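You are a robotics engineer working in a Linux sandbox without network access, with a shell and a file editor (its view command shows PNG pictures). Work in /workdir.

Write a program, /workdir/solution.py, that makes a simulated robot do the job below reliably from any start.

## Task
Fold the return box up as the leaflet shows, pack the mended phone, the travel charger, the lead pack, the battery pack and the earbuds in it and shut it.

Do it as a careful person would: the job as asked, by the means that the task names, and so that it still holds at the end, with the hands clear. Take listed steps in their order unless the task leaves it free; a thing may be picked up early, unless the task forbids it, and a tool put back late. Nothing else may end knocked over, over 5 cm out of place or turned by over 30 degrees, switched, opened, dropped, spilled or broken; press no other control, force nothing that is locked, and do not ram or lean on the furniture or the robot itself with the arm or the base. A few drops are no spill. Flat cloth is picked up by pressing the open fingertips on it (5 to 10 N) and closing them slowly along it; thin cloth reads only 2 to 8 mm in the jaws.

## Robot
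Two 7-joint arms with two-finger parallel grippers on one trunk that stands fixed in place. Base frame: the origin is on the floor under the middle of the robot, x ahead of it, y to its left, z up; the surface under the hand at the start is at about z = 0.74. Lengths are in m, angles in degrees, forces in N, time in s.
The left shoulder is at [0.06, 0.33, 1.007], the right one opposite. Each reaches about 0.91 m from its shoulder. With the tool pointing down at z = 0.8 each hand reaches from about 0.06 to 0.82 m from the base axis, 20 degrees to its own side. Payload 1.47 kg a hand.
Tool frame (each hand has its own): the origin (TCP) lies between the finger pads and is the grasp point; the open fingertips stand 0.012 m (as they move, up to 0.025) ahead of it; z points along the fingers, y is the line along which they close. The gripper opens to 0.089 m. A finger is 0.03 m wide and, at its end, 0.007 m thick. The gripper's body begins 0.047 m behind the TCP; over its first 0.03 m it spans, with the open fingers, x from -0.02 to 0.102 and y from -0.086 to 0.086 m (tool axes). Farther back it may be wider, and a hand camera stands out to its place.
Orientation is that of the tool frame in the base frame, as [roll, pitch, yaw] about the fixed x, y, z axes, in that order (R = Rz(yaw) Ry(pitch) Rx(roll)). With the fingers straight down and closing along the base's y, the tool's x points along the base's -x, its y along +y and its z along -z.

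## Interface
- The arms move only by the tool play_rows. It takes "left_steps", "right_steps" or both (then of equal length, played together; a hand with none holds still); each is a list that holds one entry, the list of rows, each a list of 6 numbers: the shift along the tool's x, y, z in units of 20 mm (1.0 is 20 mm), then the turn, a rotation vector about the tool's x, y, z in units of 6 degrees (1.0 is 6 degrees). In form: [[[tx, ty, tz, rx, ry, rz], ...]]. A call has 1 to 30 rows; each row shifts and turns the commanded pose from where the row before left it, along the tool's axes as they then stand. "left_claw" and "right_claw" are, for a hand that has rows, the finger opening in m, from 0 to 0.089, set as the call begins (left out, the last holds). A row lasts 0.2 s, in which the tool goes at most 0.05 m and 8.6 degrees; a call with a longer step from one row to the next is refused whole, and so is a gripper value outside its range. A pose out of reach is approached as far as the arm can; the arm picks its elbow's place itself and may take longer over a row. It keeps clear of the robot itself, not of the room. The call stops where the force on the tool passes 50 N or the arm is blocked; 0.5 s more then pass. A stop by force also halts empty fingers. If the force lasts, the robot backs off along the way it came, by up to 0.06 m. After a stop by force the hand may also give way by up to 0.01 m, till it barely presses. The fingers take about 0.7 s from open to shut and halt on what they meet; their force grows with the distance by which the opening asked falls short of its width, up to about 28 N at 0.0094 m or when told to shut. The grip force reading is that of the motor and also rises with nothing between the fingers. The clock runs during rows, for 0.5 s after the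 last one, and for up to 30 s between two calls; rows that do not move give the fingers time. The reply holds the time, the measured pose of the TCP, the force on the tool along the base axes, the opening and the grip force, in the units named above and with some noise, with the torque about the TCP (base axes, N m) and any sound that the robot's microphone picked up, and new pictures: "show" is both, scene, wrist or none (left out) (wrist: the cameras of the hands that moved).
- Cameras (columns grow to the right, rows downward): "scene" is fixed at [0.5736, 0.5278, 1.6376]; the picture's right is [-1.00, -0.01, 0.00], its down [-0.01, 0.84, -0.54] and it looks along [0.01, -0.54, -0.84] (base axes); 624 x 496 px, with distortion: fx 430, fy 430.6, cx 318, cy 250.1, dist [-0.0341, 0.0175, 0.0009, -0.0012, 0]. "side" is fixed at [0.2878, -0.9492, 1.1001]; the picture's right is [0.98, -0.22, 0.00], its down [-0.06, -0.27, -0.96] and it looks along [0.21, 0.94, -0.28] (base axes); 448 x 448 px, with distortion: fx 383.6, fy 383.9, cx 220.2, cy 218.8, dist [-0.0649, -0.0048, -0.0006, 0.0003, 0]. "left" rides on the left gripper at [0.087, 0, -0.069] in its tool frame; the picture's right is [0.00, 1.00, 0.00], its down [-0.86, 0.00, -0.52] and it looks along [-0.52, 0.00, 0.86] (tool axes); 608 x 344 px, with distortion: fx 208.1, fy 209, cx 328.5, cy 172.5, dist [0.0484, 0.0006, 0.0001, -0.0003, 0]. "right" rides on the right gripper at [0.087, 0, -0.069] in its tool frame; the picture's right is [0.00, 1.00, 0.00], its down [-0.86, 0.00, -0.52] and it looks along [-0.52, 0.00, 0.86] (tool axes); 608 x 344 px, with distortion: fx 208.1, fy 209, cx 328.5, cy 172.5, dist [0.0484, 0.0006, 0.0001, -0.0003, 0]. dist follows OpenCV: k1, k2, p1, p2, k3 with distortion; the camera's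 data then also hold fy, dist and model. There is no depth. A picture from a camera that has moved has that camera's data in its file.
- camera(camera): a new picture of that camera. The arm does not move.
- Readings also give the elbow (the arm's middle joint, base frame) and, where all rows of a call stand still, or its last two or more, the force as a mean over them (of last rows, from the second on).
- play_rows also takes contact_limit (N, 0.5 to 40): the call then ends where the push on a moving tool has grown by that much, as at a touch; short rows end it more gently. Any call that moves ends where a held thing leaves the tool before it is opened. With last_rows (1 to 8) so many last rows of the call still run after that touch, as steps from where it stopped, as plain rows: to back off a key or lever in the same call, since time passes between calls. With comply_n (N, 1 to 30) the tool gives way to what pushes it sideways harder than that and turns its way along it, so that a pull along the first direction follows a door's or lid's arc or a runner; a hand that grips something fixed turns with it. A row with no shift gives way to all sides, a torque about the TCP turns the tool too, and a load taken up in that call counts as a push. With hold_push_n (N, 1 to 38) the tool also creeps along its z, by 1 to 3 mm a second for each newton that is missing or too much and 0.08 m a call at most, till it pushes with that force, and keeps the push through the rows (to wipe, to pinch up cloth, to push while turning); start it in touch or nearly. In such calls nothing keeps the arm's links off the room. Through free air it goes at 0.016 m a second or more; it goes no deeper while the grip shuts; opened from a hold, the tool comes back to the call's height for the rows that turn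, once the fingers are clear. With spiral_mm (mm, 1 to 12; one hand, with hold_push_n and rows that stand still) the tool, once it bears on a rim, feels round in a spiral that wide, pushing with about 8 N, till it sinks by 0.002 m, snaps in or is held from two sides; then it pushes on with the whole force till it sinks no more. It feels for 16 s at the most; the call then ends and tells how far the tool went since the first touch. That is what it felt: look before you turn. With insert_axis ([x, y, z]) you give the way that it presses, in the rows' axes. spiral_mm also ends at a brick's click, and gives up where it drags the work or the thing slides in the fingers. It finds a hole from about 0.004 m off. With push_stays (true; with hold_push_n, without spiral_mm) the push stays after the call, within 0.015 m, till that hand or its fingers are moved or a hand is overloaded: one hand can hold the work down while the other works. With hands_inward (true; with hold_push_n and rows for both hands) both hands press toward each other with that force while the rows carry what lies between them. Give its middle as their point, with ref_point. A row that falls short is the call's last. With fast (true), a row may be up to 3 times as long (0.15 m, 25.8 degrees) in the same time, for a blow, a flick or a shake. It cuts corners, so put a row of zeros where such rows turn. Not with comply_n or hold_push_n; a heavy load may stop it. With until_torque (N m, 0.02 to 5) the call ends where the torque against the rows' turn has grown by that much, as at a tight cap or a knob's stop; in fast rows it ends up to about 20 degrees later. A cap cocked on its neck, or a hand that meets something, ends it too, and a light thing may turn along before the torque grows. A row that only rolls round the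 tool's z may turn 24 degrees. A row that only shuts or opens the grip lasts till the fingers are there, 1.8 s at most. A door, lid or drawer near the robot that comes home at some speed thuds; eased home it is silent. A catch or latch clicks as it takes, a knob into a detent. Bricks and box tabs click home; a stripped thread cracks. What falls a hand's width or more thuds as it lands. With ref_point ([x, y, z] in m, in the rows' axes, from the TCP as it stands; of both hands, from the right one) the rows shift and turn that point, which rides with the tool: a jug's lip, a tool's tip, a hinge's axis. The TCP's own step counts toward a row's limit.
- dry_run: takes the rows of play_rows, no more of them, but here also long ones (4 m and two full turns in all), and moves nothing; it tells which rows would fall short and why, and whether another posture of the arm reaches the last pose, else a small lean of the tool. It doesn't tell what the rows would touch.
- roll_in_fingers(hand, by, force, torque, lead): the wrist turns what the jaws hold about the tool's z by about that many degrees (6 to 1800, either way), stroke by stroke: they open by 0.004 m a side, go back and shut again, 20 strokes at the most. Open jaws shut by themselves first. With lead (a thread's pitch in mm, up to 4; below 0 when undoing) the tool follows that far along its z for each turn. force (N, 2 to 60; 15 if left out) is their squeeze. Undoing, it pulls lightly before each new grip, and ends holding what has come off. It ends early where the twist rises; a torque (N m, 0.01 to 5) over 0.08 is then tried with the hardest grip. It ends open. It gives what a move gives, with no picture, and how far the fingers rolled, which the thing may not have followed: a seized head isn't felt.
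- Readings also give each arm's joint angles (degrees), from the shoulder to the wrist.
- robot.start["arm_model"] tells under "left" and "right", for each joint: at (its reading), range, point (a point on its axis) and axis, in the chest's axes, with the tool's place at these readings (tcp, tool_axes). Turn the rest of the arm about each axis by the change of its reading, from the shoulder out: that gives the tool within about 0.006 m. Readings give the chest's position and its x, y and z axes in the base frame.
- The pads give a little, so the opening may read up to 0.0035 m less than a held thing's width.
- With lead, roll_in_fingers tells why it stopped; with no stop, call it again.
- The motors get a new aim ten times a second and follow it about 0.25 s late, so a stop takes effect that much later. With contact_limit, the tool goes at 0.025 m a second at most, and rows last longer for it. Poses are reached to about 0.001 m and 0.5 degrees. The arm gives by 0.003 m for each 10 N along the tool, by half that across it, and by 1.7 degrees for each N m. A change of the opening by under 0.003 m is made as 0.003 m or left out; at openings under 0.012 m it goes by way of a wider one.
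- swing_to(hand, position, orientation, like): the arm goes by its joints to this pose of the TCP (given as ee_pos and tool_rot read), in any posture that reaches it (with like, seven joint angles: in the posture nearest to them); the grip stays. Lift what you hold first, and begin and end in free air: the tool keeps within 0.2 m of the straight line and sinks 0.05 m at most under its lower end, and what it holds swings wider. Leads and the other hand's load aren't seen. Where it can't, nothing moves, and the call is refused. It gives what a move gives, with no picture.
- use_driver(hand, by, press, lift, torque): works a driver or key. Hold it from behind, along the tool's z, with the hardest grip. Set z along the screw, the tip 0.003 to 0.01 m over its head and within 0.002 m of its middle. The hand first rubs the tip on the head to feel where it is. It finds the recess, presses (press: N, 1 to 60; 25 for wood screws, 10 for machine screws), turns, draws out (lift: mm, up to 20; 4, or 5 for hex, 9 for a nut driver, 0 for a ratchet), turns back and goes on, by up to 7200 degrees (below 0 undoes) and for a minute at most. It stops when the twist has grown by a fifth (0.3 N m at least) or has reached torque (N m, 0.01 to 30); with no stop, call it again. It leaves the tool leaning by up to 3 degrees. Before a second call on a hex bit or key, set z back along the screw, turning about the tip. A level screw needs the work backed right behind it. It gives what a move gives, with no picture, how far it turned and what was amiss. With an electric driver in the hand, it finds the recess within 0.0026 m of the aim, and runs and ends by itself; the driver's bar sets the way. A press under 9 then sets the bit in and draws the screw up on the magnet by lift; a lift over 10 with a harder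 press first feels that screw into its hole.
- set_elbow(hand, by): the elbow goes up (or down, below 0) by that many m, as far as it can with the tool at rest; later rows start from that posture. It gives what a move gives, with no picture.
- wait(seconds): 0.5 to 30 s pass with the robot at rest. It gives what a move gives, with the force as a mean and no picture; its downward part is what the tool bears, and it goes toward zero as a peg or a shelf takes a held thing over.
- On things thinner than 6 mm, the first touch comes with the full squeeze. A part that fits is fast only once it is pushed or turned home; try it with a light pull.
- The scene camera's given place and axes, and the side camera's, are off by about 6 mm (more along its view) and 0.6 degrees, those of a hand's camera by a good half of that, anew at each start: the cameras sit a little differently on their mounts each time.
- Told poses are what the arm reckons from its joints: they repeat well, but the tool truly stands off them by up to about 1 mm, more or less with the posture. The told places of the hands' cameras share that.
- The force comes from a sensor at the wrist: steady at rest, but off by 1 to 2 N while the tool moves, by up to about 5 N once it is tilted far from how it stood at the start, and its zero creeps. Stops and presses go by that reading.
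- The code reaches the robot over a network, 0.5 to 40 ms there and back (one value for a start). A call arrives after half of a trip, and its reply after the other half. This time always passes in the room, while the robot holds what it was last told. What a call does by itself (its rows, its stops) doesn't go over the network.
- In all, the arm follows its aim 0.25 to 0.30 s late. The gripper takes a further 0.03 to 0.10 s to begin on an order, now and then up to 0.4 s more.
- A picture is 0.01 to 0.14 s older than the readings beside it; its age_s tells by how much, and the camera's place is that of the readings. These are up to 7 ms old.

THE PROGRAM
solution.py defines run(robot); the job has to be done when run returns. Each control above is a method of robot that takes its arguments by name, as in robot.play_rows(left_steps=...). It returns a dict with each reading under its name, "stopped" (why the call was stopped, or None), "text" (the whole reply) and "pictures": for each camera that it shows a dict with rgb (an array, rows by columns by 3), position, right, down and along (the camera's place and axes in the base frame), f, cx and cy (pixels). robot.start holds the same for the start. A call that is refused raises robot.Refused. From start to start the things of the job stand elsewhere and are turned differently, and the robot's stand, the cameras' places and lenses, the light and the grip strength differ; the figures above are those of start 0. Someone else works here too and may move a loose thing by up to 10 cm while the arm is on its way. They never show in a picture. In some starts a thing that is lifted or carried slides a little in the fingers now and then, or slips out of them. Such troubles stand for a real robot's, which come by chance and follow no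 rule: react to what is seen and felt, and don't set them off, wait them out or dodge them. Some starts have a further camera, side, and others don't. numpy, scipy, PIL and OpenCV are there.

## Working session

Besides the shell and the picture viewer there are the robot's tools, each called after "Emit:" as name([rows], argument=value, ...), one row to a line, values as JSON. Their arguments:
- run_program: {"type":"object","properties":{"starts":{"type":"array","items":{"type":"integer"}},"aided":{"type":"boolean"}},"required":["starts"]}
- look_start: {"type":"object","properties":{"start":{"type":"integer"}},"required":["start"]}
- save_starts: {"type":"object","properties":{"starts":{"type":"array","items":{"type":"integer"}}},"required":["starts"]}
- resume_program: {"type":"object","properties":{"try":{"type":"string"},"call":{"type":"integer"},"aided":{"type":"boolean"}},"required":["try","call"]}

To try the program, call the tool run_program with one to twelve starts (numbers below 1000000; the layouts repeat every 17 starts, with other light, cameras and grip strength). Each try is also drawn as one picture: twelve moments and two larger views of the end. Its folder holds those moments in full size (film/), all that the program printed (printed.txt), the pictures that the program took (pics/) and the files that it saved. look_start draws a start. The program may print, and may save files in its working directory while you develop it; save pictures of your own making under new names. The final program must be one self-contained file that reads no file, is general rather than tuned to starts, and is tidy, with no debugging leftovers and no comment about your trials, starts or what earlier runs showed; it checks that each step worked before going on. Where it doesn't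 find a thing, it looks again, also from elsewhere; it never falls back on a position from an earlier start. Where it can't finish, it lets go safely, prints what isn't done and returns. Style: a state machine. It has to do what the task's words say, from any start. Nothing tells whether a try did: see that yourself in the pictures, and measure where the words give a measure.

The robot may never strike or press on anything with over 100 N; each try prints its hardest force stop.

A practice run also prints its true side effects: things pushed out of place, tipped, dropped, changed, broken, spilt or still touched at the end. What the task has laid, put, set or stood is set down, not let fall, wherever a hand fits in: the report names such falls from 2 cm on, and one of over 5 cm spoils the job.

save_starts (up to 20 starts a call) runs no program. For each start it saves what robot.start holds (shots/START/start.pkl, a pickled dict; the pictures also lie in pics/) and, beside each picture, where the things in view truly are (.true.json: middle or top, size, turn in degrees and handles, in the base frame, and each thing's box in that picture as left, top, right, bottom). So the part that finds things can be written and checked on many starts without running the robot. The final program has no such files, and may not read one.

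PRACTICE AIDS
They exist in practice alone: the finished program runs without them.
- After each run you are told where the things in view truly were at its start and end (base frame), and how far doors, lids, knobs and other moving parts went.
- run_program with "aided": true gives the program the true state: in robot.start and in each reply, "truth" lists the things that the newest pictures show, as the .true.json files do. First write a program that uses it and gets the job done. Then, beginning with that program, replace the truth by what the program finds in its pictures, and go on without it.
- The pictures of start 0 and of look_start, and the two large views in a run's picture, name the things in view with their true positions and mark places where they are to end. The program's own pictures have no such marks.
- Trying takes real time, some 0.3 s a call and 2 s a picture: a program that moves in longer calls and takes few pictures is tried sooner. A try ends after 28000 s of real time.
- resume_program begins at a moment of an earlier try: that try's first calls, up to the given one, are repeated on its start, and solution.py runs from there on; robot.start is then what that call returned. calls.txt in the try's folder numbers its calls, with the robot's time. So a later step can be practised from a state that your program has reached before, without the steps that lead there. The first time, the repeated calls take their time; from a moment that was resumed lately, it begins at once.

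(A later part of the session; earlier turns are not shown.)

```bash
cd /workdir && cat src/a_geometry.py src/b_arms.py
```

```text
"""Folds a flat mailer blank into a box, packs five things in it and shuts the lid.

Lengths are in mm, angles in degrees, forces in N. The world frame is the robot's base frame
lifted onto the bench. In the box frame u runs from the front wall to the lid, v to the left
and z up, from the middle of the box's floor.
"""
import enum
import itertools
from collections import Counter, namedtuple

import cv2
import numpy as np
from scipy.optimize import least_squares
from scipy.spatial import cKDTree
from scipy.spatial.transform import Rotation

BENCH_HEIGHT = 740.0
HANDS = ('left', 'right')
SIGN = {'left': 1, 'right': -1}
OTHER = {'left': 'right', 'right': 'left'}


class Trouble(Exception):
    """A step did not go as intended."""


# ---------------------------------------------------------------- frames

def cos(degrees):
    return np.cos(np.radians(degrees))


def sin(degrees):
    return np.sin(np.radians(degrees))


def unit(vectors):
    vectors = np.asarray(vectors, float)
    return vectors / np.maximum(np.linalg.norm(vectors, axis=-1, keepdims=True), 1e-9)


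def rotation(vector):
    return Rotation.from_rotvec(np.radians(vector)).as_matrix()


def frame(position=(0, 0, 0), axes=np.eye(3)):
    result = np.eye(4)
    result[:3, :3], result[:3, 3] = axes, position
    return result


def planar(x, y, yaw):
    return frame((x, y, 0), ((cos(yaw), -sin(yaw), 0), (sin(yaw), cos(yaw), 0), (0, 0, 1)))


def yaw_of(pose):
    return np.degrees(np.arctan2(pose[1, 0], pose[0, 0]))


def place_of(pose):
    return np.array([pose[0, 3], pose[1, 3], yaw_of(pose)])


def shifted(pose, by):
    return frame(by) @ pose


def hinged(point, axis, angle):
    """The motion that turns about a line."""
    axes = rotation(np.multiply(axis, angle))
    return frame(point - axes @ point, axes)


def carry(pose, points):
    """Points taken along by a pose, or by each of a stack of poses."""
    origin = pose[:3, 3] if pose.ndim == 2 else pose[..., None, :3, 3]
    return np.asarray(points, float) @ np.swapaxes(pose[..., :3, :3], -1, -2) + origin


def corners(*spans):
    return np.array(list(itertools.product(*spans)), float)


def lattice(spans, pitch):
    """Points that fill a block, its corners among them."""
    return corners(*(np.linspace(a, b, 1 + int(np.ceil(abs(b - a) / pitch))) for a, b in spans))


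def gap(points, pose, low, high):
    """The distance of points from a block, negative inside it."""
    local = carry(inverse(pose), points)
    beyond = np.maximum(low - local, local - high)
    return length(np.maximum(beyond, 0), axis=-1) + np.minimum(beyond.max(-1), 0)


def excess(value, limit):
    return np.maximum(value - limit, 0)


inverse = np.linalg.inv
length = np.linalg.norm


# ---------------------------------------------------------------- the hand

FINGER_HALF_WIDTH = 14.7
FINGER_THICKNESS = 7.0
EASY_REACH = 615.0
EASY_TWIST = 152.0
SHOULDERS = {hand: np.array([60.0, 330.0 * sign, 1007 - BENCH_HEIGHT]) for hand, sign in SIGN.items()}


def tip_depth(opening):
    """How far the fingertips stand ahead of the TCP; they swing on 55 mm links."""
    return np.sqrt(55.0 ** 2 - (opening / 2 - 9.0) ** 2) - 29.9


def attitude(heading, lean_u=0.0, lean_v=0.0):
    """Fingers down, camera toward `heading`, wrist leaning toward +u and +v."""
    return rotation((-lean_v, lean_u, 0)) @ rotation((0, 0, heading)) @ np.diag([1.0, -1.0, -1.0])


def bearing(poses, hand):
    """The direction from the shoulder to the tool."""
    way = poses[..., :3, 3] - SHOULDERS[hand]
    return np.degrees(np.arctan2(way[..., 1], way[..., 0]))


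def twist(poses, hand):
    """How far the wrist is turned from the middle of its range."""
    heading = np.degrees(np.arctan2(poses[..., 1, 0], poses[..., 0, 0]))
    return (heading - bearing(poses, hand) + 180) % 360 - 180


def angles_of(pose, hand):
    """The inverse of `attitude`, with the heading in the range that this wrist can turn through."""
    up = -pose[:3, 2]
    lean_u, lean_v = unit(up[:2]) * np.degrees(np.arctan2(length(up[:2]), up[2]))
    heading = yaw_of(rotation((-lean_v, lean_u, 0)).T @ pose[:3, :3])
    lowest = bearing(pose, hand) - 180
    return np.array([(heading - lowest) % 360 + lowest, lean_u, lean_v])


def fingertip(point, axes, opening=0.0, edge=(0.0, 0.0)):
    """The tool pose that puts the fingertips' middle, or the given edge of them, at a point."""
    return frame(np.subtract(point, axes @ (*edge, tip_depth(opening))), axes)


def raised(pose, height):
    """A tool pose, lifted until its fingertips are at least at that height."""
    return shifted(pose, excess(height, carry(pose, (0, 0, tip_depth(0)))[2]) * UP)


def finger_blocks(opening):
    """Corner points, in the tool frame, of each finger's pad and of its knuckle."""
    tip, inner = tip_depth(opening), opening / 2
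    blocks = []
    for sign in (-1, 1):
        blocks.append(corners((-15, 15), (sign * inner, sign * (inner + 11)), (tip, tip - 36)))
        blocks.append(np.r_[corners((-16, 16), (sign * inner, sign * (inner + 13)), (tip - 33,)),
                            corners((-19, 19), (sign * inner / 4, sign * (inner + 35)), (tip - 54, -47))])
    return blocks


def hand_outline(opening, pitch):
    """Points, in the tool frame, that fill the fingers, the gripper's body and the camera."""
    tip, inner = tip_depth(opening), opening / 2
    wide = max(55.0, inner + 42)
    blocks = [((-19, 19), (-inner - 33, inner + 33), (tip - 54, tip - 64)),
              ((-22, 35), (-wide, wide), (-47, -82)), ((-52, 0), (-36, 36), (-82, -120)),
              ((50, 110), (-20, 20), (-62, -100))]
    for sign in (-1, 1):
        blocks += [((-15, 15), (sign * inner, sign * (inner + 8)), (tip, tip - 20)),
                   ((-15, 15), (sign * inner, sign * (inner + 13)), (tip - 30, tip - 42))]
    return np.concatenate([lattice(block, pitch) for block in blocks])


def stretch(poses, hand):
    """The distance from the shoulder to the wrist joint that tool poses ask for."""
    along = poses[..., :3, 2]
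    arm = poses[..., :3, 3] - 247 * along - SHOULDERS[hand]
    across = unit(arm - along * np.sum(arm * along, -1, keepdims=True))
    return length(arm - 76 * across, axis=-1)


def strain(poses, hand, spare=0.0):
    """By how much tool poses go beyond what the arm does with ease."""
    return excess(stretch(poses, hand), EASY_REACH - spare) + excess(abs(twist(poses, hand)), EASY_TWIST - spare / 2)


# ---------------------------------------------------------------- the box and the things

CARD = 2.7
Panel = namedtuple('Panel', 'parent hinge outward outline')
UP = np.array([0.0, 0.0, 1.0])


def panel(parent, outward, outline):
    """A panel of the flat blank; its outline begins on the crease that joins it to its parent."""
    outline = np.array(outline, float)
    return Panel(parent, np.r_[outline[0], CARD / 2], np.r_[outward, 0.0], outline)


def strip(parent, near, far):
    """A panel that lies across the blank, from (u, half width) at its crease to its far edge."""
    return panel(parent, (np.sign(near[0]), 0),
                 [(near[0], -near[1]), near, far, (far[0], -far[1])])


def blank_panels():
    panels = {
        'floor': strip(None, (-61.5, 111.5), (61.5, 111.5)),
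        'front wall': strip('floor', (-61.5, 113), (-108.5, 113)),
        'wall top': strip('front wall', (-108.5, 112), (-115.4, 112)),
        'inner wall': strip('wall top', (-115.4, 109), (-160.4, 106.4)),
        'back wall': strip('floor', (61.5, 111), (108.7, 111)),
        'lid': strip('back wall', (108.7, 107.8), (221.4, 107.8)),
        'flap': strip('lid', (221.4, 102.2), (259.8, 90.3)),
    }
    for hand, sign in SIGN.items():
        def mirrored(*points):
            return np.array(points) * (1, sign)
        side = f'{hand} side'
        panels[side] = panel('floor', (0, sign), mirrored(
            (-58, 111.5), (58, 111.5), (58, 158.7), (-58, 158.7)))
        panels[f'{hand} front ear'] = panel(side, (-1, 0), mirrored(
            (-58, 114.5), (-58, 156.7), (-98, 156.7), (-118.2, 146.5), (-118.2, 114.5)))
        panels[f'{hand} back ear'] = panel(side, (1, 0), mirrored(
            (58, 114.5), (58, 156.7), (92.5, 156.7), (112.7, 146.5), (112.7, 114.5)))
        panels[f'{hand} wing'] = panel('lid', (0, sign), mirrored(
            (115, 107.8), (214.8, 107.8), (199.7, 146), (157, 146), (138.8, 136.4), (122.8, 124.3), (116.3, 116)))
        panels[f'{hand} tab'] = panel('inner wall', (-1, 0), mirrored(
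            (-160.4, 45), (-160.4, 78), (-163.4, 78), (-163.4, 45)))
    return panels


PANELS = blank_panels()


def panel_frames(folds):
    """Where each panel's flat coordinates lie in the box frame, given the creases' angles."""
    frames = {None: np.eye(4)}
    for name, part in PANELS.items():
        frames[name] = frames[part.parent]
        if folds.get(name):
            frames[name] = frames[name] @ hinged(part.hinge, np.cross(part.outward, UP), folds[name])
    return frames


def within(outline, points):
    """Which points lie in a convex outline."""
    edges = np.roll(outline, -1, 0) - outline
    offsets = points[:, None, :2] - outline
    turns = edges[:, 0] * offsets[..., 1] - edges[:, 1] * offsets[..., 0]
    return np.all(turns >= 0, 1) | np.all(turns <= 0, 1)


def box_points(folds):
    """Points spread over all panels, in the box frame."""
    frames, points = panel_frames(folds), []
    for name, part in PANELS.items():
        grid = lattice(zip(part.outline.min(0), part.outline.max(0)), 25)
        flat = np.r_[grid[within(part.outline, grid)], part.outline]
        points.append(carry(frames[name], np.c_[flat, np.full(len(flat), CARD / 2)]))
    return np.concatenate(points)


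def box_blocks(box, folds):
    """Each panel but the floor as a block: pose, low corner, high corner."""
    frames = panel_frames(folds)
    return [(box @ frames[name], np.r_[part.outline.min(0), 0], np.r_[part.outline.max(0), CARD])
            for name, part in PANELS.items() if part.parent]


# size: between the jaws, along the pads, high. rounding: of the upright edges and of the others.
# berth: its u and v in the box and the direction in which the jaws close on it there.
Kind = namedtuple('Kind', 'size rounding berth')
THINGS = {
    'mended phone': Kind((44, 98, 16), (7, 1), (30, 0, 0)),
    'travel charger': Kind((42, 36, 23), (3, 2), (-22, 31.5, 90)),
    'earbuds': Kind((48, 38, 22), (6, 6), (-22, -30, 90)),
    'lead pack': Kind((68, 38, 20), (0.5, 0.5), (3, -80, 0)),
    'battery pack': Kind((58, 40, 17), (0.5, 0.5), (2, 79, 0)),
}


def hull_of(kind):
    """Points that span a thing's shape, about the middle of its underside."""
    (width, depth, height), (corner, bevel) = kind.size, kind.rounding
    angles = np.r_[0:360:90][:, None] + np.linspace(0.01, 89.99, 4)
    ring = np.stack([cos(angles), sin(angles)], -1).reshape(-1, 2)
    centres = np.sign(ring) * (width / 2 - corner, depth / 2 - corner)
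    return np.array([(*point, height / 2 + end * (height / 2 - bevel * (1 - sin(slope))))
                     for end in (-1, 1) for slope in (0, 35, 70)
                     for point in centres + ring * (corner - bevel * (1 - cos(slope)))])


HULLS = {name: hull_of(kind) for name, kind in THINGS.items()}


def thing_block(name, pose):
    size = np.array(THINGS[name].size, float)
    return pose, size * (-0.5, -0.5, 0), size * (0.5, 0.5, 1)


def berth_of(name):
    return shifted(planar(*THINGS[name].berth), CARD * UP)


def mismatch(pose, other):
    """How far apart two poses of a thing are, and how far turned; a half turn counts as none."""
    x, y, yaw = place_of(inverse(pose) @ other)
    return np.hypot(x, y), abs((yaw + 90) % 180 - 90)


# ---------------------------------------------------------------- the arms

class Slipped(Trouble):
    """What a hand held has left its fingers."""


class Arms:
    """Moves both hands through tool poses and keeps the newest readings."""

    ROW_SHIFT, ROW_TURN, ROWS_PER_CALL = 45.0, 8.2, 30

    def __init__(self, robot):
        self.robot = robot
        self.reading = dict(robot.start)
        self.aim = {hand: self.pose(hand) for hand in HANDS}
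        self.clicks = 0

    def pose(self, hand):
        position = np.multiply(self.reading[f'{hand}_ee_pos'], 1000) - BENCH_HEIGHT * UP
        return frame(position, Rotation.from_euler('xyz', self.reading[f'{hand}_tool_rot'], degrees=True).as_matrix())

    def force(self, hand):
        return np.array(self.reading[f'{hand}_force'], float)

    def opening(self, hand):
        return 1000 * self.reading[f'{hand}_width']

    def note(self, reply):
        self.reading.update(reply)
        self.clicks += sum(line.count('click') for line in reply['text'].splitlines() if line.startswith('heard'))
        return reply

    def wait(self, seconds):
        self.note(self.robot.wait(seconds=seconds))

    def picture(self, hand):
        return self.note(self.robot.camera(camera=hand))['pictures'][hand]

    def paths(self, ways, step):
        """Cuts the hands' ways into equally many rows that keep within the robot's limits."""
        legs = max(map(len, ways.values()))
        paths = {hand: [self.aim[hand]] for hand in ways}
        for leg in range(legs):
            ends = {}
            for hand, way in ways.items():
                ends[hand] = [np.r_[pose[:3, 3], angles_of(pose, hand)]
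                              for pose in (paths[hand][-1], way[min(leg, len(way) - 1)])]
            rows = max(max(length(b[:3] - a[:3]) / step, length(b[3:] - a[3:]) / self.ROW_TURN)
                       for a, b in ends.values())
            rows = max(1, int(np.ceil(rows - 1e-6)))
            while True:
                pieces = {hand: [frame(x[:3], attitude(*x[3:])) for x in np.linspace(a, b, rows + 1)]
                          for hand, (a, b) in ends.items()}
                if all(6 * length(self.row(a, b)[3:]) < 8.55
                       for piece in pieces.values() for a, b in zip(piece, piece[1:])):
                    break
                rows += 1
            for hand, piece in pieces.items():
                paths[hand] += piece[1:]
        return paths

    @staticmethod
    def row(start, end):
        step = inverse(start) @ end
        turn = np.degrees(Rotation.from_matrix(step[:3, :3]).as_rotvec())
        return [float(x) for x in np.r_[step[:3, 3] / 20, turn / 6]]

    def move(self, ways, jaws=None, pause=0, step=ROW_SHIFT, free=False, holding=False, **options):
        """Plays ways (hand: list of poses), then `pause` still rows. Tells whether a touch ended it.

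        `free` says that the ways end in free air, where falling short does no harm and aim and true pose
        can be brought into step.
        """
        jaws = jaws or {}
        paths = self.paths({**{hand: [self.aim[hand]] for hand in jaws}, **ways}, step)
        for path in paths.values():
            path += [path[-1]] * pause
        options.update({f'{hand}_claw': float(np.clip(width, 0, 89)) / 1000 for hand, width in jaws.items()})
        done, total = 0, len(next(iter(paths.values()))) - 1
        while done < total:
            last = min(total, done + self.ROWS_PER_CALL)
            for hand, path in paths.items():
                options[f'{hand}_steps'] = [[self.row(*path[i:i + 2]) for i in range(done, last)]]
            reply = self.note(self.robot.play_rows(**options))
            short = 'out of reach' in reply['text']
            for hand, path in paths.items():
                self.aim[hand] = path[last]
            if reply['stopped'] or short or 'hold_push_n' in options or (free and last == total):
                self.aim.update({hand: self.pose(hand) for hand in paths})
            if 'held thing' in str(reply['stopped']):
                if holding:
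                    raise Slipped('the load left the fingers')
                rest = {hand: path[last:] for hand, path in paths.items()}
                return self.move(rest, free=free)
            if reply['stopped'] and 'contact_limit' in options:
                return True
            if reply['stopped'] or (short and not free):
                raise Trouble(f'the arm was held up: {reply["stopped"] or "out of reach"}')
            done = last
        return False

    def go(self, hand, *poses, jaws=None, **options):
        way = list(poses) or [self.aim[hand]]
        return self.move({hand: way}, None if jaws is None else {hand: jaws}, **options)

    def swing(self, hand, pose):
        """Goes to a pose by the joints, which leaves the elbow up and the wrist unwound."""
        like = [15 - SIGN[hand] * bearing(pose, hand), 5, -15, 115, 0, 60, SIGN[hand] * twist(pose, hand)]
        self.note(self.robot.swing_to(
            hand=hand, position=((pose[:3, 3] + BENCH_HEIGHT * UP) / 1000).tolist(), like=[float(x) for x in like],
            orientation=Rotation.from_matrix(pose[:3, :3]).as_euler('xyz', degrees=True).tolist()))
        self.aim[hand] = self.pose(hand)

    def is_cramped(self, hand):
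        joints = self.reading[f'{hand}_joint angles']
        return joints[1] < -50 or abs(joints[2]) > 70 or abs(joints[4]) > 80

    def above(self, hand, height):
        return raised(self.aim[hand], height)

    def press(self, hand, force, drift=(0, 0, 0)):
        """Presses down and keeps the push on. The hand draws back as the arm's give would creep outward."""
        pose = self.aim[hand]
        back = unit((SHOULDERS[hand] - pose[:3, 3]) * (1, 1, 0)) * force * 0.175 + drift
        self.go(hand, *[shifted(pose, back * share) for share in (0, 0, 0, 0.33, 0.67, 1)], pause=2,
                hold_push_n=force, push_stays=True, insert_axis=[float(x) for x in -pose[2, :3]])
```

```bash
cd /workdir && cat src/c_vision.py src/d_things.py src/e_bench.py
```

```text
# ---------------------------------------------------------------- pictures

WOOD_TINT = (0.26, -0.42)


def tint_of(rgb):
    """Colour without brightness: log(red / green) and log(blue / green)."""
    logs = np.log(rgb)
    return logs[..., ::2] - logs[..., 1:2]


def wood_colour(rgb):
    pixels = rgb[::4, ::4].reshape(-1, 3)
    pixels = pixels[(pixels[:, 1] > 45) & (pixels[:, 0] < 250)]
    tints, centre = tint_of(pixels), np.array(WOOD_TINT)
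    for window in (0.2, 0.12, 0.08, 0.08):
        near = length(tints - centre, axis=1) < window
        if near.sum() < 50:
            return np.exp([WOOD_TINT[0], 0, WOOD_TINT[1]]) * np.median(rgb[..., 1]) * 0.7
        centre = np.median(tints[near], 0)
    return np.exp([centre[0], 0, centre[1]]) * np.median(pixels[near, 1])


def sample(image, pixels):
    pixels = pixels.astype(np.float32)
    return cv2.remap(image, pixels[..., 0], pixels[..., 1], cv2.INTER_LINEAR)


def fill(mask, points, value=1):
    hull = cv2.convexHull(np.round(np.clip(points, -3000, 3000) * 16).astype(np.int32))
    cv2.fillConvexPoly(mask, hull, value, cv2.LINE_8, 4)
    return mask


def disc(radius):
    return cv2.getStructuringElement(cv2.MORPH_ELLIPSE, (2 * radius + 1,) * 2)


class View:
    """A hand camera's picture, in colours relative to the bench's wood.

    `mount` is the correction of the camera's told place (shift, turn), shared by all its pictures.
    """

    def __init__(self, picture, tool, opening, mount):
        rgb = np.asarray(picture['rgb'], np.float32)[..., :3] + 1
        self.colour = cv2.GaussianBlur((rgb / wood_colour(rgb)).astype(np.float32), (0, 0), 0.6)
        self.white = self.colour[..., 2] - self.colour[..., 0]
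        self.card = np.clip(self.white / self.colour[..., 0] * 4 - 2, -1, 1)
        self.red, self.blue = np.moveaxis(tint_of(self.colour), -1, 0)
        axes = np.transpose([picture['right'], picture['down'], picture['along']])
        self.told = frame(np.multiply(picture['position'], 1000) - BENCH_HEIGHT * UP,
                          Rotation.from_matrix(axes).as_matrix())
        self.focal = np.array([picture['f'], picture.get('fy', picture['f'])])
        self.centre = np.array([picture['cx'], picture['cy']])
        self.distortion = picture.get('dist', (0, 0, 0, 0, 0))
        self.tool, self.mount = tool, mount
        self.fingers = np.zeros(rgb.shape[:2], np.uint8)
        for block in finger_blocks(opening):
            fill(self.fingers, self.project(carry(tool, block)))
        self.clear = 1 - cv2.dilate(self.fingers, disc(7))
        self.clear[:3] = self.clear[-12:] = self.clear[:, :3] = self.clear[:, -3:] = 0

    @property
    def camera(self):
        return self.told @ frame(self.mount[:3], rotation(self.mount[3:]))

    def project(self, points):
        local = carry(inverse(self.camera), points)
        x, y = np.moveaxis(np.clip(local[..., :2] / np.maximum(local[..., 2:], 1), -3, 3), -1, 0)
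        k1, k2, p1, p2, k3 = self.distortion
        r2 = x * x + y * y
        radial = 1 + r2 * (k1 + r2 * (k2 + r2 * k3))
        return self.centre + self.focal * np.stack([
            x * radial + 2 * p1 * x * y + p2 * (r2 + 2 * x * x),
            y * radial + 2 * p2 * x * y + p1 * (r2 + 2 * y * y)], -1)

    def on_level(self, pixel, height):
        """The points at that height which show at pixels."""
        ray = cv2.undistortPoints(np.reshape((pixel - self.centre) / self.focal, (-1, 1, 2)),
                                  np.eye(3), np.array(self.distortion, float)).reshape(np.shape(pixel))
        ray, eye = np.insert(ray, 2, 1, -1) @ self.camera[:3, :3].T, self.camera[:3, 3]
        return eye + ray * (height - eye[2]) / np.minimum(ray[..., 2:], -1e-3)

    def sees(self, points):
        return sample(self.clear, self.project(points)[None])[0] > 0

    def from_above(self, image):
        """The image laid out on the bench's grid, and where it tells anything."""
        pixels = self.project(GRID)
        return sample(image, pixels), sample(self.clear, pixels) > 0


CELL = 4.0
GRID_ORIGIN = np.array([100.0, -680.0, 0.0])
GRID = GRID_ORIGIN + CELL * np.moveaxis(np.mgrid[:230, :340, :1][..., 0], 0, -1)


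def cells_of(points):
    """(column, row) on the bench's grid."""
    return ((points - GRID_ORIGIN) / CELL)[..., 1::-1]


# ---------------------------------------------------------------- seeing the box

def panel_outlines(box, folds):
    frames = panel_frames(folds)
    return [carry(box @ frames[name], np.insert(part.outline, 2, CARD / 2, 1)) for name, part in PANELS.items()]


def find_box(views, folds):
    """The box's rough pose, by laying its shape over the bench's white patches."""
    total, count = 0, 0
    for view in views:
        white, seen = view.from_above(view.card)
        total, count = total + white * seen, count + seen
    white = (total / np.maximum(count, 1)).astype(np.float32)
    half, best = 80, (0, None)
    padded = np.pad(white, half)
    for yaw in range(-60, 61, 3):
        shape = np.zeros((2 * half + 1,) * 2, np.uint8)
        for outline in panel_outlines(planar(0, 0, yaw), folds):
            fill(shape, outline[:, 1::-1] / CELL + half)
        shape = cv2.morphologyEx(shape, cv2.MORPH_CLOSE, disc(1))
        ring = cv2.dilate(shape, disc(5)) - shape
        template = (shape / shape.sum() - ring / ring.sum()).astype(np.float32) / 2
        _, score, _, (column, row) = cv2.minMaxLoc(cv2.matchTemplate(padded, template, cv2.TM_CCORR))
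        if score > best[0]:
            best = score, planar(*GRID[row, column, :2], yaw)
    return best[1] if best[0] > 0.4 else None


def outline_samples(name):
    """Points along a panel's outline, their outward normals, and which of them lie on creases."""
    part = PANELS[name]
    points, normals = [], []
    for start, end in zip(part.outline, np.roll(part.outline, -1, 0)):
        span = length(end - start)
        normal = unit((end - start) @ [[0, 1], [-1, 0]])
        normal *= np.sign(normal @ (start - part.outline.mean(0)))
        for along in np.linspace(4, span - 4, int(span / 6)):
            points.append(np.r_[start + (end - start) * along / span, CARD / 2])
            normals.append(np.r_[normal, 0])
    points, normals = np.array(points), np.array(normals)
    joined = [other for key, other in PANELS.items() if key == part.parent or other.parent == name]
    return points, normals, np.any([within(other.outline, points + normals / 2) for other in joined], 0)


SAMPLES = {name: outline_samples(name) for name in PANELS}
PANEL_NAMES = list(PANELS)


def first_hit(frames, eye, targets):
    """The index of the first panel on the ray from the eye through each target, or -1."""
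    nearest, which = np.full(len(targets), np.inf), np.full(len(targets), -1)
    for index, (name, part) in enumerate(PANELS.items()):
        back = inverse(frames[name])
        start = carry(back, eye)
        rays = carry(back, targets) - start
        share = (CARD / 2 - start[2]) / np.where(abs(rays[:, 2]) < 1e-6, 1e-6, rays[:, 2])
        hit = (share > 0) & (share < nearest) & within(part.outline, start + rays * share[:, None])
        nearest[hit], which[hit] = share[hit], index
    return which


def visible_outline(view, box, folds, names):
    """Where the named panels should show white against something else.

    Returns each point's panel, its flat coordinates, its pixel and the outward normal in the picture.
    """
    frames, eye = panel_frames(folds), carry(inverse(box), view.camera[:3, 3])
    parts = []
    for name in names:
        points, normals, creased = SAMPLES[name]
        rays = unit(carry(inverse(frames[name]), eye) - points)
        across = unit(np.cross(np.cross(UP, normals), rays))
        across *= np.sign(np.sum(across * normals, 1, keepdims=True))
        flat = points + CARD / 2 * np.where(creased[:, None], across, np.sign(rays[:, 2:]) * UP)
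        cut_shows = ~creased & (np.sum(rays * normals, 1) > 0.6)
        turn = frames[name][:3, :3].T
        parts.append((np.full(len(flat), PANEL_NAMES.index(name)), flat, carry(frames[name], flat),
                      across @ turn, np.cross(UP, normals) @ turn, cut_shows, abs(rays[:, 2]) > 0.2))
    index, flat, point, across, along, cut_shows, steep = map(np.concatenate, zip(*parts))
    inside, *outside = np.split(first_hit(frames, eye, np.concatenate([point + k * across for k in (-2.5, 2, 5)])), 3)
    pixel, ahead, beside = view.project(carry(box, [point, point + along, point + across]))
    normal = unit((ahead - pixel) @ [[0, 1], [-1, 0]])
    normal *= np.sign(np.sum(normal * (beside - pixel), 1, keepdims=True))
    keep = steep & (inside == index) & ((np.max(outside, 0) < 0) | (cut_shows & (point[:, 2] > 10)))
    keep &= sample(view.clear, pixel[None])[0] > 0
    return index[keep], flat[keep], pixel[keep], normal[keep]


def snap(image, pixel, normal, reach):
    """How far along each normal the image falls most steeply, and whether it clearly does."""
    if not len(pixel):
        return np.zeros(0), np.zeros(0, bool)
    steps = np.arange(-reach - 1.5, reach + 1.6, 0.5)
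    line = pixel[:, None] + steps[:, None] * normal[:, None]
    tangent = (normal @ [[0, 1], [-1, 0]])[:, None]
    profile = sum(sample(image, line + side * tangent) for side in (-1.2, 0, 1.2)) / 3
    drop = profile[:, :-4] - profile[:, 4:]
    rows, peak = np.arange(len(drop)), 1 + np.argmax(drop[:, 1:-1], 1)
    before, top, after = (drop[rows, peak + k] for k in (-1, 0, 1))
    fine = np.clip((after - before) / np.maximum(4 * top - 2 * before - 2 * after, 1e-6), -0.5, 0.5)
    return steps[peak + 2] + fine / 2, (top > 0.13) & (top >= before) & (top >= after)


def fit_box(views, box, folds, reaches, names=PANELS, mounts=()):
    """Fits the box's pose, and the given camera mounts, to the named panels' outlines."""
    frames = np.array([panel_frames(folds)[name] for name in PANELS])
    for reach in reaches:
        marks = []
        for view in views:
            index, flat, pixel, normal = visible_outline(view, box, folds, names)
            offset, found = snap(view.white, pixel, normal, reach)
            points = carry(frames[index], flat[:, None])[:, 0]
            marks.append((points[found], (pixel + offset[:, None] * normal)[found], normal[found]))
        start = np.concatenate([place_of(box), *mounts])

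        def adopt(values):
            for mount, new in zip(mounts, values[3:].reshape(-1, 6)):
                mount[:] = new
            return planar(*values[:3])

        def misfit(change):
            pose = adopt(start + change)
            errors = [np.sum((view.project(carry(pose, points)) - target) * normal, 1)
                      for view, (points, target, normal) in zip(views, marks)]
            return np.concatenate([change / 10, *(mount / (8, 8, 8, 0.8, 0.8, 0.8) for mount in mounts), *errors])

        box = adopt(start + least_squares(misfit, 0 * start, loss='cauchy', f_scale=reach / 4,
                                          x_scale='jac', max_nfev=12, ftol=1e-4).x)
    return box


def agreement(views, box, folds, names=PANELS):
    """The share of the named panels' outlines that shows where it should."""
    found = np.concatenate([snap(view.white, *visible_outline(view, box, folds, names)[2:],
                                 round(500 / view.camera[2, 3] + 0.5))[1] for view in views])
    return found.sum() / max(len(found), 30)


def refit_box(views, box, folds, names=PANELS):
    """The box's pose if it lies within a finger's width of the given one, else None."""
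    fits = [fit_box(views, box, folds, reaches, names) for reaches in ((4, 2), (12, 5, 2))]
    score, best = max(((agreement(views, fit, folds, names), fit) for fit in fits), key=lambda pair: pair[0])
    return best if score > 0.55 else None


def cover(views, box, folds):
    """How much more card than bench the pictures show inside the box's shape."""
    outlines, total = panel_outlines(box, folds), 0
    splits = np.cumsum([len(outline) for outline in outlines])[:-1]
    for view in views:
        shape = np.zeros_like(view.clear)
        for pixels in np.split(view.project(np.concatenate(outlines)), splits):
            fill(shape, pixels)
        total += np.sum(view.card, where=shape & view.clear > 0)
    return total


def scan_places(views, box, folds):
    """The box's rough pose after it has been pushed about."""
    for pitch in (40, 20, 8, 4):
        steps = np.arange(-2, 3) * pitch
        box = max((box @ planar(*values) for values in corners(steps, steps, steps[1:-1] / 2)),
                  key=lambda pose: cover(views, pose, folds))
    return box


def scan_folds(views, box, folds, expected):
    """The angles of some creases that explain the pictures best; one that is about as expected counts as such."""
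    def merit(angles):
        return cover(views, box, {**folds, **angles}) - 0.6 * sum(abs(angles[name] - expected[name]) for name in angles)

    results = []
    for angles in (expected, {name: folds.get(name, 0) for name in expected}):
        for spread, pitch in ((60, 12), (12, 3)):
            for name in expected:
                angles = max(({**angles, name: angle} for angle in angles[name] + np.arange(-spread, spread + 1, pitch)
                              if -45 * name.endswith('ear') - 3 < angle < max(expected[name], 87) + 10), key=merit)
        results.append(angles)
    return {name: expected[name] if abs(angle - expected[name]) < 6.5 else angle
            for name, angle in max(results, key=merit).items()}


# ---------------------------------------------------------------- seeing the things

Sighting = namedtuple('Sighting', 'pose support share')


def contrast(view, name):
    """An image in which a thing is brighter than both the wood and the card."""
    if name == 'earbuds':
        return 1.1 * view.red + 0.7 * view.blue
    return view.colour @ np.float32({'mended phone': (-0.8, 0, 0.2), 'travel charger': (-0.8, 0, 0),
                                     'lead pack': (2, -2, 0), 'battery pack': (-1, 0.3, 0)}[name])


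def stain(view, name):
    """The pixels that have a thing's colour."""
    red, blue, bright = view.red, view.blue, view.colour[..., 1]
    return {
        'mended phone': (blue - red > 0.8) & (blue > 0.45) & (bright < 1.3),
        'travel charger': (bright < 0.7) & (blue > 0.17) & (blue - red < 0.85) & (red > -0.5),
        'earbuds': (red > -0.03) & (blue > 0.25),
        'lead pack': (red > 0.1) & (blue < 0.15),
        'battery pack': (red < -0.5) & (blue < 0.45),
    }[name].astype(np.uint8) * view.clear


def silhouette(view, name, pose):
    """Points on a thing's outline in the picture: in its own frame, as pixels, and their normals."""
    hull = HULLS[name]
    pixels = view.project(carry(pose, hull))
    order = cv2.convexHull(pixels.astype(np.float32), returnPoints=False).ravel()
    order = np.r_[order, order[0]]
    run = np.r_[0, np.cumsum(length(np.diff(pixels[order], axis=0), axis=1))]
    stations = np.linspace(0, run[-1], 64, endpoint=False)
    points, ahead = (np.stack([np.interp(stations + lead, run, axis) for axis in hull[order].T], 1)
                     for lead in (0, 0.1))
    pixel, ahead = view.project(carry(pose, [points, ahead]))
    normal = unit((ahead - pixel) @ [[0, 1], [-1, 0]])
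    return points, pixel, normal * np.sign(np.sum(normal * (pixel - pixel.mean(0)), 1, keepdims=True))


def fit_thing(view, name, pose_at, start, stiffness, reaches=(5, 3, 2)):
    """Fits a thing's outline to the picture's edges. `pose_at` makes its pose from the fitted values."""
    values = start = np.array(start, float)
    _, pixel, normal = silhouette(view, name, pose_at(start))
    light = np.median(sample(view.colour[..., 0], (pixel + 6 * normal)[None]))
    image = contrast(view, name) * (1.3 if name == 'earbuds' else 1.2 / np.clip(light, 0.3, 1))
    for reach in (*reaches, None):
        points, pixel, normal = silhouette(view, name, pose_at(values))
        offset, found = snap(image, pixel, normal, reach or 2)
        shown = sample(view.clear, pixel[None])[0] > 0
        found &= shown
        if reach is None:
            return Sighting(pose_at(values), found.sum() / max(shown.sum(), 1), shown.mean())
        target = (pixel + offset[:, None] * normal)[found]

        def misfit(change):
            pixels = view.project(carry(pose_at(start + change), points[found]))
            return np.r_[np.sum((pixels - target) * normal[found], 1), change * stiffness]

        values = start + least_squares(misfit, values - start, loss='cauchy', f_scale=reach / 3,
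                                       x_scale='jac', max_nfev=10, ftol=1e-3).x


def best_match(view, name, spot):
    """The place and yaw near a spot at which a thing's outline parts the picture most sharply."""
    image = contrast(view, name)
    height = THINGS[name].size[2] / 2
    middle = view.project(spot + height * UP)
    scale = view.focal[0] / length(spot - view.camera[:3, 3])
    shifts = corners(*[np.linspace(-1, 1, 21) * scale * max(THINGS[name].size) * 0.3] * 2)
    best = -np.inf, None
    for yaw in range(0, 180, 10):
        _, pixel, normal = silhouette(view, name, shifted(planar(0, 0, yaw), spot))
        pixel, normal = pixel[::2] + shifts[:, None], normal[::2] * max(1.5, 2.5 * scale)
        drop = np.clip(sample(image, pixel - normal) - sample(image, pixel + normal), -0.3, 0.3)
        scores = np.where(sample(view.clear, pixel) > 0, drop, 0.08).mean(1)
        if scores.max() > best[0]:
            best = scores.max(), (*view.on_level(middle + shifts[scores.argmax()], spot[2] + height)[:2], yaw)
    return best[1]


def coloured_spots(view, name):
    """The points on the bench at which a picture shows a patch of a thing's colour and size."""
    size = THINGS[name].size
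    _, _, boxes, middles = cv2.connectedComponentsWithStats(
        cv2.morphologyEx(cv2.medianBlur(stain(view, name), 3), cv2.MORPH_CLOSE, disc(3)))
    for (_, _, wide, high, area), middle in zip(boxes[1:], middles[1:]):
        spot = view.on_level(middle, size[2] * 0.7)
        scale = view.focal[0] / ((spot - view.camera[:3, 3]) @ view.camera[:3, 2])
        if area > 0.08 * size[0] * size[1] * scale ** 2 and max(wide, high) < 2 * length(size) * scale:
            yield spot


def sightings(view, name, level_at, hints):
    """Whatever in a picture has the colour and shape of a thing that lies flat on the bench or the card."""
    coloured = stain(view, name)
    plain = (abs(view.red + 0.1) < 0.27) & (view.blue < 0.55) & (view.colour[..., 1] > 0.25) & (coloured == 0)
    for spot in (*coloured_spots(view, name), *(spot for spot in hints if view.sees(spot[None])[0])):
        level = level_at(spot)
        if level is None:
            continue
        sighting = fit_thing(view, name, lambda values: shifted(planar(*values), level * UP),
                             best_match(view, name, np.r_[spot[:2], level]), 0.01)
        if sighting.support < 0.6 or sighting.share < 0.55:
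            continue
        inside = fill(np.zeros_like(coloured), view.project(carry(sighting.pose, HULLS[name])))
        ring = (cv2.dilate(inside, disc(6)) - cv2.dilate(inside, disc(3))) & view.clear
        rim = (cv2.dilate(inside, disc(3)) - cv2.erode(inside, disc(1))) & view.clear
        is_screen = name == 'travel charger' and stain(view, 'mended phone')[rim > 0].mean() > 0.15
        if coloured[inside & view.clear > 0].mean() > 0.1 and plain[ring > 0].mean() > 0.6 and not is_screen:
            yield sighting


def find_thing(views, name, level_at, known):
    """A thing's pose: the nearest sighting among those that agree best, or None.

    `known` tells where things last lay. The phone's dark screen is easily taken for the charger.
    """
    hints = [known[name][:3, 3]] if name in known else []
    found = [(sighting, length(sighting.pose[:3, 3] - view.camera[:3, 3]))
             for view in views for sighting in sightings(view, name, level_at, hints)]
    if name == 'travel charger' and 'mended phone' in known:
        phone = thing_block('mended phone', known['mended phone'])
        found = [entry for entry in found if gap(entry[0].pose[:3, 3], *phone) > 8]

    def merit(entry):
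        votes = sum((other.support - 0.6) * other.share for other, _ in found
                    if mismatch(other.pose, entry[0].pose)[0] < 20)
        return votes + entry[0].support * entry[0].share - entry[1] / 1000

    return max(found, key=merit)[0].pose if found else None


# ---------------------------------------------------------------- the bench

class Bench:
    """The bench's front edge and back wall, and the room that its furnishings leave."""

    LEAFLET_SLANT = 0.45
    STAND_FRONT = 175.0

    def __init__(self, views, box, things):
        total, count = 0, 0
        for view in views:
            wood = (abs(view.red) < 0.07) & (abs(view.blue) < 0.12) & (view.colour[..., 1] > 0.3)
            wood = cv2.morphologyEx(cv2.medianBlur(wood.astype(np.uint8), 3), cv2.MORPH_OPEN, disc(3))
            wood, seen = view.from_above(wood.astype(np.float32))
            total, count = total + wood * seen, count + seen
        share = total / np.maximum(count, 1)
        rise = np.convolve(np.sum(share > 0.7, 1), (1, 1, 1, -1, -1, -1), 'same')
        front = np.argmax(rise[:100])
        self.edge, self.wall = GRID[[front, front + 110 + np.argmin(rise[front + 110:])], 0, 0]
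        loose = np.zeros(share.shape, np.uint8)
        for outline in panel_outlines(box, {}) + [carry(pose, HULLS[name] * 1.3) for name, pose in things.items()]:
            fill(loose, cells_of(outline))
        free = (share > 0.15) | (cv2.dilate(loose, disc(3)) > 0) | (GRID[..., 0] < self.edge + 12)
        free = cv2.morphologyEx(free.astype(np.uint8), cv2.MORPH_CLOSE, disc(2))
        self.distance = CELL * np.subtract(*(cv2.distanceTransform(mask, cv2.DIST_L2, 5) for mask in (free, 1 - free)))

    def room(self, points):
        """How far points are from the furnishings. The leaflet leans back, which gives more room higher up."""
        cells = cells_of(points - points[..., 2:] * (self.LEAFLET_SLANT, 0, 0)).round().astype(int)
        row, column = (np.clip(cells[..., 1 - axis], 0, size - 1) for axis, size in enumerate(self.distance.shape))
        return np.minimum(self.distance[row, column], self.wall - points[..., 0])

    def cropped(self, view):
        """The view, with whatever is white among the furnishings no longer taken for card."""
        rows, columns = np.indices(view.clear.shape)
        view.card[self.room(view.on_level(np.stack([columns, rows], -1), 0)) < 8] = 0
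        return view
```

```bash
cd /workdir && cat src/f_steps.py src/g_plans.py
```

```text
# ---------------------------------------------------------------- tool poses in the box frame

class Crease:
    """The tool poses that put a fingertip's edge against the panel beyond a crease."""

    def __init__(self, point, outward, span, heading):
        self.point, self.span = np.r_[point, 0.0], span
        self.outward, self.axes = np.array([cos(outward), sin(outward), 0]), attitude(heading)

    def at(self, out, height, opening=0.0):
        edge = -(self.outward @ self.axes)[:2] * (FINGER_HALF_WIDTH, FINGER_THICKNESS + opening / 2)
        return fingertip(self.point + out * self.outward + height * UP, self.axes, opening, edge)

    def arc(self, angle, radius):
        return self.at(radius * cos(angle), radius * sin(angle) + np.interp(angle, (60, 180), (0, CARD)))

    def beside(self, height):
        return self.at(self.span + 6, height)


# One hand works the crease while the other holds the blank down at `hold`, with a `drift` that
# readies it for the worker's push. Card springs back, so a panel is bent well past its place.
Fold = namedtuple('Fold', 'hand crease hold force drift preload peak')
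FOLDS = {
    'front wall': Fold('left', Crease((-61.5, 62.5), 180, 101.5, 90),
                       fingertip((20, -50, 0), attitude(0, 0, -14)), 30, (-2, 0, 0), 8, None),
    'flap': Fold('left', Crease((221.4, 10), 0, 38.5, 90),
                 fingertip((125, 0, 0), attitude(-90, -25)), 30, (2, 0, 0), 14, 110),
    **{f'{hand} {part}': Fold(hand, Crease((u, v * sign), 90 * sign, span, -90 * sign),
                              fingertip((hold_u, -hold_v * sign, 0), attitude(0, 0, -12 * sign)),
                              28, (0, 2 * sign, 0), 12, peak)
       for hand, sign in SIGN.items()
       for part, u, v, span, hold_u, hold_v, peak in (('side', -15, 111.5, 47.2, 20, 62, 152),
                                                      ('wing', 179, 107.8, 38, 175, 58, 160))},
}
FRONT_PANELS = ('front wall', 'wall top', 'inner wall', 'left tab', 'right tab')
EARS = {'back': 1, 'front': -1}
EAR_PEAKS = {'back': 135, 'front': 152}
LID_HINGE = np.array([61.5, 0, 48.6])
LID_DEPTH = 112.7
FLAP_DEPTH = 39.0
TUCK_OPENING = 70.0
WALL_PRESS = fingertip((-57, -45, 57), attitude(0, 0, -10))
SIDE_GRIP = frame((0, 111.5, 42), attitude(0))
WING_GRIP = frame((168, 106, 31), attitude(0))
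LOOKOUT = {hand: fingertip((50, 120 * sign, 190), attitude(0, -20)) for hand, sign in SIGN.items()}
CLOSE_UPS = [{hand: fingertip((10, 115 * sign, height), attitude(heading * sign)) for hand, sign in SIGN.items()}
             for height, heading in ((90, 0), (110, 85))]
FAR_LOOKOUT = {hand: fingertip((510, 170 * sign, 210), attitude(0, -36)) for hand, sign in SIGN.items()}
REST = {hand: fingertip((400, 300 * sign, 220), attitude(0)) for hand, sign in SIGN.items()}


def behind_ear(hand, ear, angle):
    """The pose in which the fingers lie against the outside of an upright side's ear at that angle.

    They lean away from it and touch it low down; higher up they would tip the side and wedge the ear.
    """
    sign, end = SIGN[hand], EARS[ear]
    axes = attitude(-sign * (90 if ear == 'front' else 135), 0, sign * np.interp(angle, (55, 125), (14, -12)))
    along = np.array([end * cos(angle), -sign * sin(angle), 0])
    outward = np.array([end * sin(angle), sign * cos(angle), 0])
    fingers = np.r_[corners((-15, 15), (-7, 7), (0,)), corners((-15, 15), (-11, 11), (-35,))] @ axes.T
    root = np.array([58 * end, 111.5 * sign, 10])
    return fingertip(root + 36 * along + (CARD / 2 - np.min(fingers @ outward)) * outward, axes)


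def astride(u, height, opening=0.0, lean=0.0):
    """The pose that puts one fingertip on the inner wall while the other is outside the front wall."""
    return fingertip((u, 62.5, height), attitude(90, -lean), opening, (0, opening / 2))


def lid_pusher(u, height, lean=0):
    return fingertip((u, 20, height), attitude(0, 0, lean), edge=(-FINGER_HALF_WIDTH, 0))


def on_lid(angle, radius):
    """The pose that holds the lid at that angle from the upright, leaning aside for the other hand."""
    u, _, height = LID_HINGE + rotation((0, -angle, 0)) @ (CARD / 2, 0, radius)
    return lid_pusher(u, height, min(25, angle / 2))


def tucker(u, height, lean=0):
    return fingertip((u, 0, height), attitude(180, lean), TUCK_OPENING, (-FINGER_HALF_WIDTH, 0))


def lifted_wing(angle, rise=0.0):
    return hinged(PANELS['back wall'].hinge, (0, -1, 0), angle) @ shifted(WING_GRIP, rise * UP)


# ---------------------------------------------------------------- the steps of the job

State = enum.Enum('State', 'SURVEY LOOK PARK SLIDE SIDE FRONT_WALL FOLD RAISE_LID PACK SHUT RECOVER DONE')

# folds: the angle at which the step leaves each crease, and the least that counts as done.
# poses: the (hand, pose) pairs for which the step needs reach and room.
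# settles: the angles to which the step brings creases that were folded before.
Step = namedtuple('Step', 'name state folds poses settles', defaults=[{}])


def fold_poses(name):
    hand, crease, hold = FOLDS[name][:3]
    return [(hand, crease.beside(0)), (hand, crease.beside(80)), (OTHER[hand], hold)]


def side_step(hand):
    sweeps = [(hand, behind_ear(hand, ear, angle)) for ear in EARS for angle in (-45, -20, 10, 60)]
    return Step(f'{hand} side', State.SIDE,
                {f'{hand} side': (84, 66), **{f'{hand} {ear} ear': (83, 50) for ear in EARS}},
                fold_poses(f'{hand} side') + sweeps)


SHUT_POSES = [('left', lid_pusher(205, 160)), ('left', lid_pusher(205, 70)), ('left', lifted_wing(0)),
              ('right', tucker(-90, 40, -22)), ('right', tucker(-85, 78))]
STEPS = [
    side_step('left'), side_step('right'),
    Step('front wall', State.FRONT_WALL, {'front wall': (89.3, 78), 'wall top': (88, 0), 'inner wall': (91, 0)},
         fold_poses('front wall'), {f'{hand} {part}': 89.5 for hand in HANDS for part in ('side', 'front ear')}),
    *(Step(name, State.FOLD, {name: angles}, fold_poses(name))
      for name, angles in (('left wing', (95, 78)), ('right wing', (95, 78)), ('flap', (55, 35)))),
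    Step('raising the lid', State.RAISE_LID, {'back wall': (37, 30)}, SHUT_POSES, {'left wing': 90}),
    Step('packing', State.PACK, {'back wall': (37, 0)}, SHUT_POSES),
    Step('keeping the lid raised', State.RAISE_LID, {'back wall': (37, 30)}, SHUT_POSES),
    Step('shutting the lid', State.SHUT, {'back wall': (87.3, 80), 'lid': (92.7, 86), 'flap': (87, 0)}, SHUT_POSES),
]


# ---------------------------------------------------------------- where to work on the box

HAND_CORNERS = hand_outline(0, 200)
SHUT_HAND = hand_outline(0, 12)


def hindrance(boxes, step, bench, spare=0.0):
    """For each pose of the box, by how much it lacks the reach, room and support that a step needs."""
    worst = 0
    for hand, pose in step.poses:
        tools = boxes @ pose
        points = carry(tools, HAND_CORNERS)
        cramped = excess(10 + spare, bench.room(points).min(1)) + excess(bench.STAND_FRONT + spare, tools[:, 0, 3])
        worst = np.maximum(worst, strain(tools, hand, spare) + cramped)
    front = carry(boxes, corners((-61.5,), (-111.5, 0, 111.5), (0,)))[..., 0] - bench.edge
    return worst + excess(np.add((-35, 4, -35), spare / 2), front).max(1)


def sweep_of(box, place, folds):
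    """The points that the box, and the fingers which slide it, pass through on the way to a place."""
    points = np.r_[box_points(folds), carry(SIDE_GRIP, hand_outline(30, 30))]
    way = np.array([planar(*values) for values in np.linspace(place_of(box), place_of(place), 9)])
    return carry(way, points).reshape(-1, 3)


def work_zone(box, place, folds, step):
    """The points near the bench that have to be free of things for a step done at a place."""
    points = [carry(place @ pose, SHUT_HAND) for _, pose in step.poses]
    points = np.concatenate(points + ([] if place is box else [sweep_of(box, place, folds)]))
    return points[points[:, 2] < 40]


def in_the_way(zone, things):
    return [name for name, pose in things.items() if len(zone) and gap(zone, *thing_block(name, pose)).min() < 7]


def choose_place(box, folds, steps, bench, things):
    """Where the box should lie for the next step: as it lies if that will do, else where most steps can be done."""
    if hindrance(box[None], steps[0], bench)[0] < 1:
        return box
    places = corners(bench.edge + np.arange(65, 260, 8), np.arange(-120, 201, 20), np.arange(-16, 41, 4))
    boxes = np.array([planar(*values) for values in places])
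    cost = 3 * hindrance(boxes, steps[0], bench, 8) + length((places - place_of(box)) * (1, 1, 2), axis=1) / 25
    best = np.argsort(cost)[:1200]
    boxes, cost, card = boxes[best], cost[best], carry(boxes[best], box_points(folds))
    cost += 3 * (excess(15, bench.room(card).min(1)) + excess(bench.STAND_FRONT + 20, card[..., 0].min(1)))
    for step in steps[1:]:
        cost += np.minimum(hindrance(boxes, step, bench, 5), 12) / 3
    best = np.argsort(cost)[:60]
    moved = [len(in_the_way(work_zone(box, place, folds, steps[0]), things)) for place in boxes[best]]
    place = boxes[best[np.argmin(cost[best] + 3 * np.array(moved))]]
    return box if length((place_of(place) - place_of(box)) * (1, 1, 3)) < 8 else place


# ---------------------------------------------------------------- how to carry a thing

# grip: the tool's pose in the thing's frame. goal: the thing's pose once it is set down.
Transfer = namedtuple('Transfer', 'cost hand width grip goal')
HOVER_HEIGHT = 62.0
APPROACH_HEIGHT = 120.0


def grips_of(name):
    """The ways to take a thing from above, upright or tilted about the line on which the jaws close."""
    width, depth, height = THINGS[name].size
    for heading, across, cost in ((90, width, 0), (-90, width, 0), (0, depth, 2), (180, depth, 2)):
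        for tilt in (0, -14, 14, -28, 28) if across < 75 else ():
            axes = attitude(heading, tilt * cos(heading), tilt * sin(heading))
            level = height - 11 if across > 60 else 5
            yield cost + abs(tilt) / 5, across, fingertip((0, 0, level + 12 * abs(sin(tilt))), axes, across)


def awkwardness(hand, tool, opening, bench, blocks):
    """By how much a hand that comes down to a pose lacks reach and room."""
    tools = np.array([tool, raised(tool, HOVER_HEIGHT), raised(tool, APPROACH_HEIGHT)])
    points = carry(tools[:2], hand_outline(opening, 14)).reshape(-1, 3)
    nearest = min(gap(points, *block).min() for block in blocks)
    return (strain(tools, hand).max() + stretch(tool, hand) / 200 + excess(10, bench.room(points).min())
            + excess(7, nearest) + 3 * excess(1, nearest))


def plan_transfer(name, pose, goals, bench, blocks):
    """The easiest way to bring a thing to one of the goals, which come with a cost each."""
    picks = sorted(((cost + awkwardness(hand, pose @ grip, width + 16, bench, blocks), hand, width, grip)
                    for cost, width, grip in grips_of(name) for hand in HANDS), key=lambda pick: pick[0])
    best = Transfer(np.inf, *[None] * 4)
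    for (cost, hand, width, grip), (extra, goal) in itertools.product(picks, goals):
        if cost + extra < best.cost - 2:
            total = cost + extra + awkwardness(hand, goal @ grip, width + 5, bench, blocks)
            best = min(best, Transfer(total, hand, width, grip, goal), key=lambda transfer: transfer.cost)
    return best


def parking_goals(name, pose, box, zone, bench, others):
    """Free spots on a thing's side of the box, the better the nearer they are and the farther from the zone."""
    radius = length(THINGS[name].size[:2]) / 2
    spots = GRID[::5, ::5].reshape(-1, 3)
    same_side = carry(inverse(box), spots)[:, 1] * carry(inverse(box), pose[:3, 3])[1] > 0
    spots = spots[same_side & (spots[:, 0] > bench.edge + radius + 15) & (bench.room(spots) > radius + 25)]
    distance = cKDTree(zone[:, :2]).query(spots[:, :2])[0] - radius
    cost = (excess(100, distance) / 8 + excess(25, distance) + length(spots - pose[:3, 3], axis=1) / 80
            + excess(spots[:, 0], 620) / 10)
    for block in others:
        cost += excess(radius + 30, gap(spots, *block))
    return [(cost[index] + extra, planar(*spots[index, :2], yaw)) for index in np.argsort(cost)[:8]
            for extra, yaw in ((0, yaw_of(pose)), *((1, yaw_of(box) + turn) for turn in (0, 90, 180, 270)))]
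```

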